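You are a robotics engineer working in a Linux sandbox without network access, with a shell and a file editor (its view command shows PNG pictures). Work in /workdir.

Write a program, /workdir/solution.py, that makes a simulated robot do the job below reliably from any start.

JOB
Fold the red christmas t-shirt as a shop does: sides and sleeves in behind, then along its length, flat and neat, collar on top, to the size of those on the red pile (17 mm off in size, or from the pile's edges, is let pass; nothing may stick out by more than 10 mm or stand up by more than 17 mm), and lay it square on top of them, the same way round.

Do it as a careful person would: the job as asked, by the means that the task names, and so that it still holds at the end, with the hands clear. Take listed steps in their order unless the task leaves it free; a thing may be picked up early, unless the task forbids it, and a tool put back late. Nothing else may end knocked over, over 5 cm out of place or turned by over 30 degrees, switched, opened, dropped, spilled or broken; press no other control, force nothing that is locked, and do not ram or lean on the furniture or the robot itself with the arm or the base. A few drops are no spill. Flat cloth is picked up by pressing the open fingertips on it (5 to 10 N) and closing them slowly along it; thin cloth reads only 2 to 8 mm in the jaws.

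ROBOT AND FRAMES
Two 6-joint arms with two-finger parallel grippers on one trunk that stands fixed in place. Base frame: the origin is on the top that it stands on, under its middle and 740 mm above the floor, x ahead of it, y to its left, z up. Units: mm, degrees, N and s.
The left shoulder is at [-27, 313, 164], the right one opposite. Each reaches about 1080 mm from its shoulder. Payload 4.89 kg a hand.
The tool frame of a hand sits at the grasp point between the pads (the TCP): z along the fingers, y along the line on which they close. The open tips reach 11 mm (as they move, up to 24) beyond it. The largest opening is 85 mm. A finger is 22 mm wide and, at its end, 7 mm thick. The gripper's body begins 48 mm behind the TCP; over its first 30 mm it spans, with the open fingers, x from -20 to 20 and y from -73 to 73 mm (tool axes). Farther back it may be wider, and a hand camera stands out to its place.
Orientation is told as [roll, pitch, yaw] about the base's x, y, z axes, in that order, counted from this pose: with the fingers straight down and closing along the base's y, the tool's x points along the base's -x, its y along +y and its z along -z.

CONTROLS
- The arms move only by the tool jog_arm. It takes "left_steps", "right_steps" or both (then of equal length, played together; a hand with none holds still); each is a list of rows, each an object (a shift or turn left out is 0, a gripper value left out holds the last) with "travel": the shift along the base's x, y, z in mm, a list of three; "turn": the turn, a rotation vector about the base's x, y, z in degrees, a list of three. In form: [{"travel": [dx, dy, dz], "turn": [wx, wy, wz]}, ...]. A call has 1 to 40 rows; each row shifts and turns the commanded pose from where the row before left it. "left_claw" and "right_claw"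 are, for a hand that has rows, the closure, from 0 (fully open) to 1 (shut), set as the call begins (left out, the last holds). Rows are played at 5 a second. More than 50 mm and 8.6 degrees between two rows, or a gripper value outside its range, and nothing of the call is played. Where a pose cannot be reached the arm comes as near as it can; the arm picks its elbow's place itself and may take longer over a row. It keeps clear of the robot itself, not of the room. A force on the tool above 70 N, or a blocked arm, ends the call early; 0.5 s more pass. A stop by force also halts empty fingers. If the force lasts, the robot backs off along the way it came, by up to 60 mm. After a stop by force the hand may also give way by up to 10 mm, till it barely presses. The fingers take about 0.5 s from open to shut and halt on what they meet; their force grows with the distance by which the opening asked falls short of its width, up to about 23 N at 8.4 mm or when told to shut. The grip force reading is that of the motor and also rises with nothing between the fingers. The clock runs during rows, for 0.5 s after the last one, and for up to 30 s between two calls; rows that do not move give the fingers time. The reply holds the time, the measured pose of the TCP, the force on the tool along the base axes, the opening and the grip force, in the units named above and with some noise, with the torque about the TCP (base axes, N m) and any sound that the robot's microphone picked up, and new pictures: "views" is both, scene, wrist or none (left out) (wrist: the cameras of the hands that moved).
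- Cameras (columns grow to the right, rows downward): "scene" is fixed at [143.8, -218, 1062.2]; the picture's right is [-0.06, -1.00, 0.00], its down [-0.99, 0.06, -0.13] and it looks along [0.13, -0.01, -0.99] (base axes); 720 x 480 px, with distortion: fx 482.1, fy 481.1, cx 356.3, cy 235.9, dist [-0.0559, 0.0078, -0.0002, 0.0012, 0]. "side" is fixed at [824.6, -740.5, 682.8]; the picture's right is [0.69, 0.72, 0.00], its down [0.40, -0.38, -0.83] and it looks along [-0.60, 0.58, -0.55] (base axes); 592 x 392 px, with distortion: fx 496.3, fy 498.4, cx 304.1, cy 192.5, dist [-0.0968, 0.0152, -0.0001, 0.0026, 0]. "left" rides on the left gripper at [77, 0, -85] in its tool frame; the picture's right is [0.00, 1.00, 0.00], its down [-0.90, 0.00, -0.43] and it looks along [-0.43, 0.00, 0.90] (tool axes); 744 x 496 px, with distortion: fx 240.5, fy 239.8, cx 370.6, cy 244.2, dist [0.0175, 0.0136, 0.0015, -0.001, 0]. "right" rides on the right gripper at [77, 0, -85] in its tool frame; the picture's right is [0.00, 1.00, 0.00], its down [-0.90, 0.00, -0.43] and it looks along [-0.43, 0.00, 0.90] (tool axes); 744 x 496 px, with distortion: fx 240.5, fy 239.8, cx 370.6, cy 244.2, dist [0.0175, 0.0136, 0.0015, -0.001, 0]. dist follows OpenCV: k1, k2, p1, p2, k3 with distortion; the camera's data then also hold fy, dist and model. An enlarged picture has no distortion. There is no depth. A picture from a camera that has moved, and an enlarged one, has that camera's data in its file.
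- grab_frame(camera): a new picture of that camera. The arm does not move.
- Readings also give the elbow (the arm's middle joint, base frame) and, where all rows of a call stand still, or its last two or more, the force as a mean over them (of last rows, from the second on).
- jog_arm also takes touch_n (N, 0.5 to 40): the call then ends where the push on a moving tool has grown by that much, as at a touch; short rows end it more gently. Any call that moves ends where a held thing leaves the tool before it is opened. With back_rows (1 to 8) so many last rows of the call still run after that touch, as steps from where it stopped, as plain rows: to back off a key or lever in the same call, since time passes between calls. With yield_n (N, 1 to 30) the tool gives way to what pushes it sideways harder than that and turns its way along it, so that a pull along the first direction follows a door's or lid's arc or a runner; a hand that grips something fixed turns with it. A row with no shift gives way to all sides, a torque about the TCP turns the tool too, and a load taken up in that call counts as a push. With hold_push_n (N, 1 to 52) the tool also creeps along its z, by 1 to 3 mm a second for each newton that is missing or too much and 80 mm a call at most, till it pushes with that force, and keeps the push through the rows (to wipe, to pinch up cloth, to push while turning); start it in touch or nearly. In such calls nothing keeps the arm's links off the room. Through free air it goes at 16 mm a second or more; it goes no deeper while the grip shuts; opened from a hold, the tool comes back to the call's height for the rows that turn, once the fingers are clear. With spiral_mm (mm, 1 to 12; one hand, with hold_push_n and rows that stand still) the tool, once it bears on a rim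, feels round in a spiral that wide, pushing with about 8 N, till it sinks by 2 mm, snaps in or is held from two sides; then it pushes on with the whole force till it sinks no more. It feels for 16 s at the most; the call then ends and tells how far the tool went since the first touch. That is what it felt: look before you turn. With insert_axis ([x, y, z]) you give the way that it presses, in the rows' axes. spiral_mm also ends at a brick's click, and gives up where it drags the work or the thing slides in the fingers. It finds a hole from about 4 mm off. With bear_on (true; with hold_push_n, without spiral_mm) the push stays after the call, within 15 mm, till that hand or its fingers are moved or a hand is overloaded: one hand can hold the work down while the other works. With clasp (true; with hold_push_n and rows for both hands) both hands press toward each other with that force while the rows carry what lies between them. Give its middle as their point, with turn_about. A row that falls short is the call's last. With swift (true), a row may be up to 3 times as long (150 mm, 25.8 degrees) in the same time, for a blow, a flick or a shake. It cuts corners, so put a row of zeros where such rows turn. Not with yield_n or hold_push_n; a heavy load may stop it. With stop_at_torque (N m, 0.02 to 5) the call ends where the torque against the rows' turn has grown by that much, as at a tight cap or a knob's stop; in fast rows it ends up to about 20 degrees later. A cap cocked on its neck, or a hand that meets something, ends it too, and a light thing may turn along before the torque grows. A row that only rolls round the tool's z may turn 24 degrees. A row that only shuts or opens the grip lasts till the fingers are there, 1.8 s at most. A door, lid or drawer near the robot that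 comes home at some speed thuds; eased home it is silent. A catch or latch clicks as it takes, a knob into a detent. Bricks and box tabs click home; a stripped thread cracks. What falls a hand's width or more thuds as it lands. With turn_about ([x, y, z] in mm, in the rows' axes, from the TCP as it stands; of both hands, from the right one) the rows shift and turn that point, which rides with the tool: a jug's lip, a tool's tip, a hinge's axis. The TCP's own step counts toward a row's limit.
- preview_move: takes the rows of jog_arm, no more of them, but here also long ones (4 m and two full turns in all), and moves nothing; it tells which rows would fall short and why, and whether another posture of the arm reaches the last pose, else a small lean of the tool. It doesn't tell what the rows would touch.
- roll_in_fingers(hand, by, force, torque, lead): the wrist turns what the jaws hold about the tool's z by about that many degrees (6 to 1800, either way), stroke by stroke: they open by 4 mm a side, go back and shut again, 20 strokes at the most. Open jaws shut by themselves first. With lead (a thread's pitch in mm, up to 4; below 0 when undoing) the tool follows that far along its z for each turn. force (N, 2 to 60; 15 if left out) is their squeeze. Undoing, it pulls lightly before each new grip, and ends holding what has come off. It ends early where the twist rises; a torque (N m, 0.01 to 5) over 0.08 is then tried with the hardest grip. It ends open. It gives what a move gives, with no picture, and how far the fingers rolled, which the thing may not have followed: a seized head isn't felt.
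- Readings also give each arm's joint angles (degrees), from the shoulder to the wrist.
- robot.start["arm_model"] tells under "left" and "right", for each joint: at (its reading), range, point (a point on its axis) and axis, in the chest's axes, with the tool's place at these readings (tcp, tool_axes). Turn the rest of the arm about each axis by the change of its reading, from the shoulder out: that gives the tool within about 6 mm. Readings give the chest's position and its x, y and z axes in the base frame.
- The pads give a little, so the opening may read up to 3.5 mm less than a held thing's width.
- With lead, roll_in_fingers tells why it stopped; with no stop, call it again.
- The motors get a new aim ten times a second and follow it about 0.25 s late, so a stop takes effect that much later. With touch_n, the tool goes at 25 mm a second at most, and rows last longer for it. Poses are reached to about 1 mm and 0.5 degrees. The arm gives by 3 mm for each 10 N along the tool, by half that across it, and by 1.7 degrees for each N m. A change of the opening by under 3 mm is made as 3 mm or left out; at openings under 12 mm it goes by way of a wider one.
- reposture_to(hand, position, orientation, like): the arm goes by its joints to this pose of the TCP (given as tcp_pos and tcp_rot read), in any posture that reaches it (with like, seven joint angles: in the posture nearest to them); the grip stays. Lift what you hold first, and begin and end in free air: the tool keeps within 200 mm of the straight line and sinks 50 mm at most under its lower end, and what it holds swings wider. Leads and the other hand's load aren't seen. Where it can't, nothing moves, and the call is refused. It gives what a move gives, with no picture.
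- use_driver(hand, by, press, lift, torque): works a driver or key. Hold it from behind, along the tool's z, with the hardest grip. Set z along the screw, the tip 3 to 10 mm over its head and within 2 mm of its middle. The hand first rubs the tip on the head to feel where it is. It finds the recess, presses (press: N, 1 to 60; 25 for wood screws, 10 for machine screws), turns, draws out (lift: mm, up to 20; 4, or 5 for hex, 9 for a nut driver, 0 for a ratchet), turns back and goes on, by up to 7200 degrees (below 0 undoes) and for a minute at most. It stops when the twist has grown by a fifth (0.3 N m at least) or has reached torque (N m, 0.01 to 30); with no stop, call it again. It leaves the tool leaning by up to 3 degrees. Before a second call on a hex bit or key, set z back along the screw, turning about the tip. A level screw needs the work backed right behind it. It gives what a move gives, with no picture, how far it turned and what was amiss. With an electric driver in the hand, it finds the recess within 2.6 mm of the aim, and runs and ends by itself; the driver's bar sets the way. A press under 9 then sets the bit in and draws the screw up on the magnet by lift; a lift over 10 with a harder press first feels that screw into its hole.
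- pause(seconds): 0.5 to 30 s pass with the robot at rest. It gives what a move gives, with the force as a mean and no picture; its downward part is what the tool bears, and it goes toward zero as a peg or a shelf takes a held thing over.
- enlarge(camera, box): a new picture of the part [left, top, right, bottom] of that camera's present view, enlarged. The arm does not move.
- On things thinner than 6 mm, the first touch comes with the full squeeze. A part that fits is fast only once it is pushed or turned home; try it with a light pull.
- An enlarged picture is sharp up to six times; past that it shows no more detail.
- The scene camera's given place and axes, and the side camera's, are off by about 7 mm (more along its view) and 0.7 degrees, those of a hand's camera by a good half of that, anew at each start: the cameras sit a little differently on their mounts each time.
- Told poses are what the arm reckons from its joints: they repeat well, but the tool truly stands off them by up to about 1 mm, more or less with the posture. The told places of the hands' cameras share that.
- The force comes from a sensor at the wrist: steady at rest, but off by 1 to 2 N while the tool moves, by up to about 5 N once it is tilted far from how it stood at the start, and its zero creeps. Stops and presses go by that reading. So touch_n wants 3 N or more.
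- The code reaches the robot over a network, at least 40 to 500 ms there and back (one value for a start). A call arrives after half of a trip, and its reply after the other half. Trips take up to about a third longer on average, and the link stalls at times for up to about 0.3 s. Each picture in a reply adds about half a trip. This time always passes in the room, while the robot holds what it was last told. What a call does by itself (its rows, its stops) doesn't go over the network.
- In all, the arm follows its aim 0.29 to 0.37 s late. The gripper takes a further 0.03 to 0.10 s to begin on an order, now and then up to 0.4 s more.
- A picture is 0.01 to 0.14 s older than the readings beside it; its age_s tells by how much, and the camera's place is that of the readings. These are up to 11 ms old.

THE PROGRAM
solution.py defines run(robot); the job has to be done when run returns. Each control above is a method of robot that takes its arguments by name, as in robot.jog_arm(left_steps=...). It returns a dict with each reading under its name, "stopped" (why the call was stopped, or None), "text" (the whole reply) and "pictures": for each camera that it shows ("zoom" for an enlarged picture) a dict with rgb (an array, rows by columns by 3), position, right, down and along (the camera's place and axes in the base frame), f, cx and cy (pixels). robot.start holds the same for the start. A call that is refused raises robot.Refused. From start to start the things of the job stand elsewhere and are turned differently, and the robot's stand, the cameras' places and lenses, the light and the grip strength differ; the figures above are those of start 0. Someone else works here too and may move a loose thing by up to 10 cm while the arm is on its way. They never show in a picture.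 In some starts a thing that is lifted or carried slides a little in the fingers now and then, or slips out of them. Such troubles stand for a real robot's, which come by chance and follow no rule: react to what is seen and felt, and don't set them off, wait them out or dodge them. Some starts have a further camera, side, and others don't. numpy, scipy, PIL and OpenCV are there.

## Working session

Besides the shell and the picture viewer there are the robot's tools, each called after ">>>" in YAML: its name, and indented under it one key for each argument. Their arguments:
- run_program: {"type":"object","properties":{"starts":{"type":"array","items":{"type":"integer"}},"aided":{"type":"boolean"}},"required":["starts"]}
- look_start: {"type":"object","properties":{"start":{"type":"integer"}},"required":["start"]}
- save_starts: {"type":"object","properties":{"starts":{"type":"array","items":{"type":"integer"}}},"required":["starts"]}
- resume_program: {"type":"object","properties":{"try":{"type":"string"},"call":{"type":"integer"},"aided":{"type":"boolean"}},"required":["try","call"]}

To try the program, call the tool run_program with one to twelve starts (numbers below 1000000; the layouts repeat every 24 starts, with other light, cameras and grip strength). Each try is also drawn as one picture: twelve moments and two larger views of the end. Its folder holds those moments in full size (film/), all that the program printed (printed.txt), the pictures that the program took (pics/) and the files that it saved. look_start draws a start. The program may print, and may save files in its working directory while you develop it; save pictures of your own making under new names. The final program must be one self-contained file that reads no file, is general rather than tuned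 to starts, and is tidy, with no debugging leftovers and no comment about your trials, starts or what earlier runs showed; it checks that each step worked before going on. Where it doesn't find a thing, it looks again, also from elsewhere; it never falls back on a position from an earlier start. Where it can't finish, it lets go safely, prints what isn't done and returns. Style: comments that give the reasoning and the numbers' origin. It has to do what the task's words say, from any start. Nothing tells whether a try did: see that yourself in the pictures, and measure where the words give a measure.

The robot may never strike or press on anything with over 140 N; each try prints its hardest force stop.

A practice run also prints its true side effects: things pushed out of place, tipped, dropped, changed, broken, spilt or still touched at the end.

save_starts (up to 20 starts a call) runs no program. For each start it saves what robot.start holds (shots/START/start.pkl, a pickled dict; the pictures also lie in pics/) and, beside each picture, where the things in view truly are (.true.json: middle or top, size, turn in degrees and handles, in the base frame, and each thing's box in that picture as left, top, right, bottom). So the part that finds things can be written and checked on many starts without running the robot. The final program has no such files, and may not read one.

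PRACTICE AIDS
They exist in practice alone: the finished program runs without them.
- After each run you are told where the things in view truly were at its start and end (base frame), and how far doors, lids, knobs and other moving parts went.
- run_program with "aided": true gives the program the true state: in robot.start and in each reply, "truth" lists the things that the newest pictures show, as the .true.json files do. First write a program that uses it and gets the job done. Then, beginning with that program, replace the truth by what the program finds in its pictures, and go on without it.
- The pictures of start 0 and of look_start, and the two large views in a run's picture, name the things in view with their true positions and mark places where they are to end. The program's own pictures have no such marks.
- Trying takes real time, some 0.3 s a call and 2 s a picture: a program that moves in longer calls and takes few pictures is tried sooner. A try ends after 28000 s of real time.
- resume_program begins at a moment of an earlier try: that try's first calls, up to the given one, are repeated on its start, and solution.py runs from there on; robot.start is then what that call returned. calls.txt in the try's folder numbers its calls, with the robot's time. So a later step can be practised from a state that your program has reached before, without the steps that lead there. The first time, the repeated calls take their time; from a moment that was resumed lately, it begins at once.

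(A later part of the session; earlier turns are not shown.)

View /workdir/v/m.png

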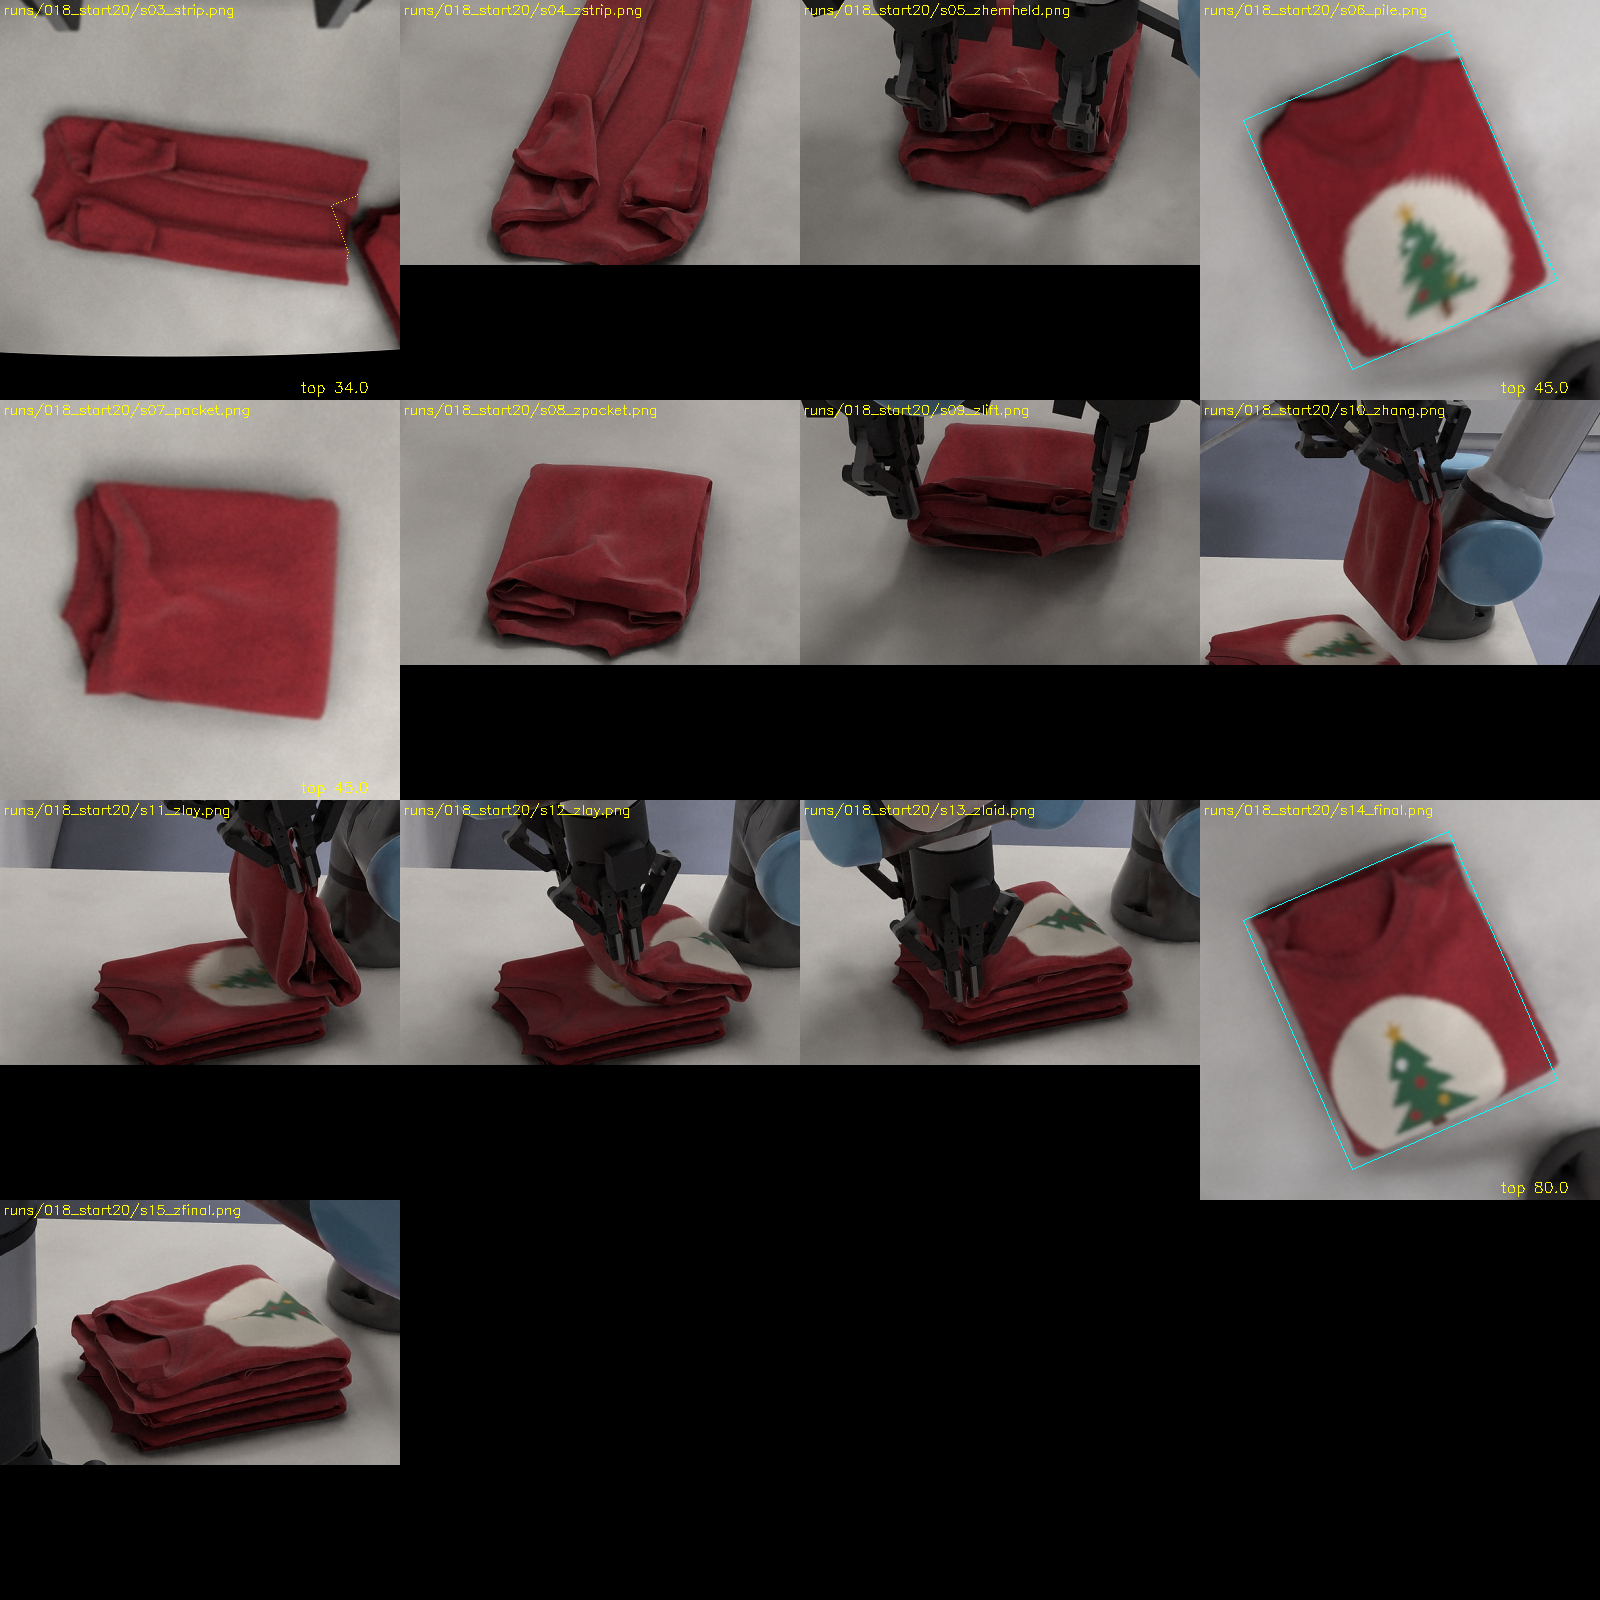

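```bash
cd /workdir; for d in runs/014_start*; do echo $d; grep -E "^(pile|layouts|ready|hem|side|half|slide|strip|packet|TROUBLE|end)" $d/log.txt | cut -c1-170 | grep -vE "^ready. 0\.[0-6]"; done | head -150
```

```text
runs/014_start0
end 453.0 0.18
pile [130.5, 217.8] -244.1 [181.2, 215.6] 41.0 [180.4, 242.8] [0.7, -55.8]
layouts [275, 61.2] [275, 61.2] [0.21, -0.98]
hem 101.3 -78.7 0 [1, 0] [275, 61.2] [0.21, -0.98]
ready? 0.99 [274.7, 61.1] -77.0 False
side 1 89.6 [148.8, 219] [0, 0] [254.2, 56.4] -77.0
half [10.4, 3.3] 0.62 [105, 109, 109, 108, 105, 102, 100, 100, 100, 102, 104, 105, 103]
slide [58, 117] [109.2, 102.4]
half [14, 1.6] 1.36 [118, 121, 120, 119, 118, 118, 119, 118, 118, 119, 118, 115, 111]
side -1 57.5 [149.1, 189.3] [74.8, 66.2] [310, 54.3] -90.0
strip [188.6, 449.9] [94, 94, 94, 93, 93, 92, 90, 89, 87, 88, 88, 88, 89] [89, 93, 94, 93, 91, 91, 90, 90, 90, 89, 89, 83, 82] (-0, 445.5) (6.4, 426.3)
pile [130.7, 218.1] -243.9 [180.9, 216] 41.0 [180.2, 242.7] [0.4, -55.3]
packet [199, 234.1] [[2, 234], [6, 202]] [95, 96, 97, 99, 99, 99] [90, 97, 99, 99, 98, 99]
TROUBLE a hand holds no cloth ['job:1443', 'lay_on_pile:1404', 'pinch:431', 'check_hold:436']
TROUBLE a hand holds no cloth ['spread:1017', 'lay_by_tail:1093', 'pinch:431', 'check_hold:436']
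runs/014_start1
end 451.5 0.18
pile [195.2, 183.9] -247.0 [180.4, 215.1] 29.0 [246.8, 206.5] [0.6, -56.3]
layouts [273.5, 30.9] [273.5, 30.9] [0.21, -0.98]
hem 104.4 -75.6 0 [1, 0] [273.5, 30.9] [0.21, -0.98]
ready? 0.98 [281.7, 35.6] -77.4 False
side 1 89.2 [148.8, 215.9] [0, 0] [261.2, 31.1] -77.4
half [9.6, 2.1] 0.98 [96, 98, 102, 103, 103, 101, 100, 99, 98, 97, 106, 109, 109]
slide [66, 124.7] [101, 101.1]
TROUBLE a move ended early: out of reach ['job:1438', 'fold_sides:1281', 'slide_in:1319', 'play:340']
ready? 0.71 [221.2, 25.8] -88.4 False
hem 83.2 -96.8 0 [1, 0] [273.5, 30.9] [0.21, -0.98]
hem -83.9 -83.9 0 [0, 1] [273.5, 30.9] [0.21, -0.98]
hem -85.3 -85.3 0 [0, 1] [273.5, 30.9] [0.21, -0.98]
ready? 0.93 [294.6, 26.6] -72.6 True
hem -5.0 -5.0 0 [0, 1] [273.5, 30.9] [0.21, -0.98]
ready? 0.91 [280.6, 32.2] -75.7 True
hem -1.92 -181.9 1000 [1, 0] [273.5, 30.9] [0.21, -0.98]
ready? 0.83 [272.3, 35.3] -73.5 False
side 1 89.2 [151.1, 162.4] [0, 0] [252.2, 29.4] -73.5
half [3.3, -0.6] -0.43 [94, 94, 96, 95, 95, 95, 94, 93, 93, 92, 93, 97, 85]
slide [50.9, 119.9] [96.2, 91.4]
TROUBLE a move ended early: out of reach ['job:1438', 'fold_sides:1281', 'slide_in:1319', 'play:340']
runs/014_start11
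end 663.0 0.01
pile [199.2, -206.4] -82.5 [183, 223.1] 33.7 [138, -214.6] [0.2, -61.8]
layouts [330, -73.2] [330, -73.2] [0.17, 0.98]
hem -130.3 49.7 0 [1, 0] [330, -73.2] [0.17, 0.98]
ready? 0.77 [557.4, 100.2] 179.4 False
hem -99.3 80.7 0 [1, 0] [330, -73.2] [0.17, 0.98]
ready? 1.0 [319.6, -72.6] 79.6 False
side -1 90.5 [150.3, 181.2] [0, 0] [298.9, -68.8] 79.6
half [-13.8, 3.3] 1.03 [103, 105, 104, 103, 102, 100, 98, 95, 93, 92, 90, 92, 92]
side 1 79.7 [148.3, 193] [-3.6, -50] [332.7, -77.7] 80.6
strip [195.3, 450.3] [95, 96, 97, 97, 97, 97, 97, 98, 97, 96, 94, 90, 89] [97, 97, 97, 97, 96, 95, 93, 91, 90, 91, 93, 96, 97] (7.7, 429.8) (0.73, 438.3)
pile [199.3, -206.8] -82.6 [183, 222.7] 33.7 [137.8, -214.4] [-0.5, -62]
packet [200.6, 242.1] [[1, 216], [6, 231]] [100, 100, 100, 99, 98, 95] [99, 100, 98, 98, 98, 98]
runs/014_start13
end 555.0 0.0
pile [177.4, -174.6] -71.3 [182.5, 221.9] 28.3 [120.4, -194.3] [0.5, -60.3]
layouts [267, -24.6] [282, -24.6] [0.15, 0.99]
hem -101.3 78.7 0 [1, 0] [267, -24.6] [0.18, 0.98]
ready? 1.0 [286.9, -29.9] 83.8 True
hem -2.6 177.4 1000 [1, 0] [282, -24.6] [0.15, 0.99]
ready? 1.0 [279.3, -24.7] 80.2 False
side -1 90.3 [153.7, 176] [0, 0] [258.6, -21.1] 80.2
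half [-13.8, 0.6] 0.25 [110, 109, 109, 108, 108, 106, 104, 102, 102, 102, 102, 100, 100]
slide [22, 61.2] [108.9, 101.8]
half [2.1, 4.2] -2.1 [109, 109, 109, 109, 109, 109, 109, 109, 109, 109, 109, 107, 106]
side 1 68.8 [148.7, 217.8] [14.2, 0.5] [278.3, -26.3] 87.2
strip [195.9, 444.1] [95, 95, 93, 95, 96, 96, 97, 97, 97, 97, 96, 93, 88] [95, 97, 98, 97, 94, 94, 94, 94, 93, 93, 96, 97, 97] (4.6, 427.8) (7.6, 441.5)
pile [177.3, -174.7] -71.5 [182.2, 221.7] 28.3 [120.4, -194.4] [0.6, -60.2]
packet [204.2, 228.3] [[0, 204], [0, 221]] [101, 101, 101, 99, 97, 95] [99, 98, 99, 100, 102, 101]
runs/014_start14
end 654.0 0.01
pile [251.9, -270.4] -73.7 [183.8, 222.7] 32.7 [194.8, -288.5] [1.4, -59.9]
layouts [330, -110] [330, -110] [0.17, 0.98]
ready? 0.77 [517.5, 72.1] -179.9 False
hem -100.1 79.9 0 [1, 0] [330, -110] [0.17, 0.98]
ready? 0.98 [336.6, -117.5] 81.8 True
hem -1.8 178.2 1000 [1, 0] [330, -110] [0.17, 0.98]
ready? 1.0 [321.6, -108.9] 82.6 False
side -1 90.9 [146, 182.3] [0, 0] [300.8, -106.2] 82.6
half [-9, 3.5] -0.22 [98, 99, 98, 98, 97, 96, 96, 95, 95, 95, 96, 96, 95]
side 1 82.9 [149.2, 230.3] [-0.6, -38.2] [330.1, -113.6] 82.4
strip [194.5, 440.8] [92, 92, 93, 93, 94, 95, 96, 96, 96, 97, 97, 96, 94] [96, 97, 97, 96, 96, 95, 93, 92, 92, 92, 94, 94, 97] (1.89, 427.0) (-0, 431.9)
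pile [251.8, -270.3] -73.9 [183.7, 223] 32.7 [194.7, -288.5] [1.7, -59.8]
packet [197.2, 221.8] [[1, 205], [2, 210]] [93, 93, 94, 94, 94, 93] [93, 94, 95, 97, 97, 98]
runs/014_start16
end 652.5 0.02
pile [271.9, -273] -99.2 [173.6, 210] 49.7 [216.7, -266.2] [2.1, -55.6]
layouts [330, -110] [330, -110] [0.17, 0.98]
hem -103.0 77.0 0 [1, 0] [330, -110] [0.17, 0.98]
ready? 0.91 [326.3, -121.2] 81.3 True
hem -1.31 178.7 1000 [1, 0] [330, -110] [0.17, 0.98]
ready? 1.0 [325.9, -107.5] 80.6 False
side -1 85.8 [152.1, 219.7] [0, 0] [308.2, -104.6] 80.6
half [-11.6, 2.1] 0.9 [102, 101, 99, 97, 94, 93, 90, 88, 88, 87, 86, 85, 83]
side 1 78.0 [148.2, 201.2] [-10.8, -52.9] [337.1, -111] 81.5
strip [190.7, 439.5] [95, 95, 94, 93, 92, 91, 89, 88, 87, 86, 85, 84, 80] [94, 95, 94, 93, 91, 89, 87, 85, 83, 81, 81, 81, 86] (2.5, 423.3) (2.2, 431.4)
pile [272.2, -273] -99.2 [173.5, 209.6] 49.7 [217.4, -266] [1.9, -55.2]
packet [186.8, 226.1] [[0, 209], [3, 216]] [93, 92, 93, 93, 93, 92] [92, 93, 93, 92, 93, 92]
runs/014_start19
end 451.5 0.18
pile [298.6, 214.9] 88.2 [181.4, 216.4] 39.2 [353.2, 214.6] [1.4, -54.6]
layouts [273.5, 92.9] [273.5, 92.9] [0.21, -0.98]
hem 106.6 -73.4 0 [1, 0] [273.5, 92.9] [0.21, -0.98]
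ready? 0.82 [274, 100.3] -77.7 False
side 1 89.7 [151.9, 226.9] [0, 0] [253.5, 95.9] -77.7
half [7.5, 5.1] 2.3 [93, 97, 99, 102, 103, 104, 104, 105, 105, 105, 106, 111, 117]
slide [61.5, 124.4] [98.6, 106.4]
half [7.2, -0.2] -0.5 [101, 105, 105, 107, 107, 108, 108, 108, 108, 108, 110, 113, 115]
side -1 68.2 [147.4, 210] [88.3, 88.5] [310, 88.9] -90.0
strip [191.7, 445.2] [90, 93, 93, 93, 94, 94, 94, 94, 95, 96, 96, 95, 91] [93, 95, 96, 94, 94, 95, 95, 93, 92, 91, 92, 93, 95] (-0, 442.7) (4.6, 424.0)
pile [298.2, 215.4] 88.3 [180.4, 215.6] 39.2 [352.2, 214.6] [0.8, -54]
packet [198.7, 230.1] [[6, 225], [7, 208]] [98, 98, 98, 97, 99, 96] [95, 95, 97, 98, 97, 98]
runs/014_start2
end 451.5 0.16
pile [266, 174.7] 86.7 [180.1, 215] 36.5 [319.6, 172.8] [1.2, -53.6]
layouts [273.5, 50.7] [273.5, 50.7] [0.21, -0.98]
hem 106.1 -73.9 0 [1, 0] [273.5, 50.7] [0.21, -0.98]
ready? 0.86 [280.2, 54] -75.8 False
side 1 89.1 [149.8, 210.9] [0, 0] [259.9, 48.9] -75.8
half [4.1, 3.8] 1.76 [87, 95, 98, 99, 100, 100, 102, 101, 99, 101, 103, 102, 104]
slide [58.1, 126.9] [96.7, 101.8]
half [8.7, 1.8] 1.26 [101, 103, 104, 107, 109, 110, 113, 114, 113, 116, 114, 109, 111]
side -1 64.3 [150.8, 190.7] [78.3, 69.1] [310, 44.6] -90.0
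strip [194.5, 453.1] [88, 91, 93, 94, 95, 96, 96, 97, 96, 95, 96, 97, 96] [79, 82, 83, 85, 88, 90, 91, 93, 95, 97, 97, 95, 94] (-0, 449.7) (8.2, 425.2)
pile [265.9, 174.5] 86.6 [180.4, 215.1] 36.5 [319.5, 172.7] [1.4, -53.6]
packet [198, 231.1] [[3, 227], [2, 212]] [99, 99, 99, 98, 98, 98] [99, 96, 95, 95, 90, 90]
runs/014_start20
end 657.0 0.02
pile [265.7, -221.9] -69.9 [180.5, 218.4] 34.2 [209.5, -242.7] [0.2, -59.9]
layouts [330, -71.6] [330, -71.6] [0.17, 0.98]
ready? 0.76 [550.6, 137.6] -179.0 False
hem -101.0 79.0 0 [1, 0] [330, -71.6] [0.17, 0.98]
ready? 0.99 [335.6, -74.4] 81.1 False
side -1 89.3 [149.4, 211.2] [0, 0] [314.8, -71.2] 81.1
TROUBLE a hand holds no cloth ['fold_sides:1278', 'fold_side:1334', 'pinch:431', 'check_hold:436']
ready? 0.99 [326.5, -75.5] 79.7 False
side -1 89.3 [144.5, 213.5] [0, 0] [305.9, -71.8] 79.7
half [-10.2, 2] -0.3 [106, 108, 110, 111, 111, 110, 110, 110, 109, 107, 109, 102, 94]
side 1 65.9 [149.4, 175.8] [-7.3, -60] [336.1, -79.5] 79.4
strip [187.1, 442.2] [83, 87, 90, 92, 93, 93, 93, 93, 93, 89, 93, 86, 78] [89, 91, 92, 93, 93, 93, 93, 93, 92, 92, 93, 93, 92] (1.09, 406.6) (-0, 441.2)
pile [266, -222.1] -69.9 [179.7, 218.9] 34.2 [209.6, -243.2] [0.4, -60.2]
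packet [193.3, 232] [[0, 202], [4, 231]] [95, 97, 96, 96, 94, 91] [94, 95, 94, 94, 95, 96]
runs/014_start6
end 456.0 0.16
pile [309.9, 362.5] -269.2 [179.6, 214.2] 34.0 [364, 365.1] [1.8, -54.1]
layouts [278, 110] [278, 110] [0.21, -0.98]
ready? 0.7 [447.3, 32.9] 177.1 True
hem 105.3 -74.7 0 [1, 0] [278, 110] [0.21, -0.98]
hem -6.6 -6.6 0 [0, 1] [278, 110] [0.21, -0.98]
hem -3.0 -3.0 0 [0, 1] [278, 110] [0.21, -0.98]
```

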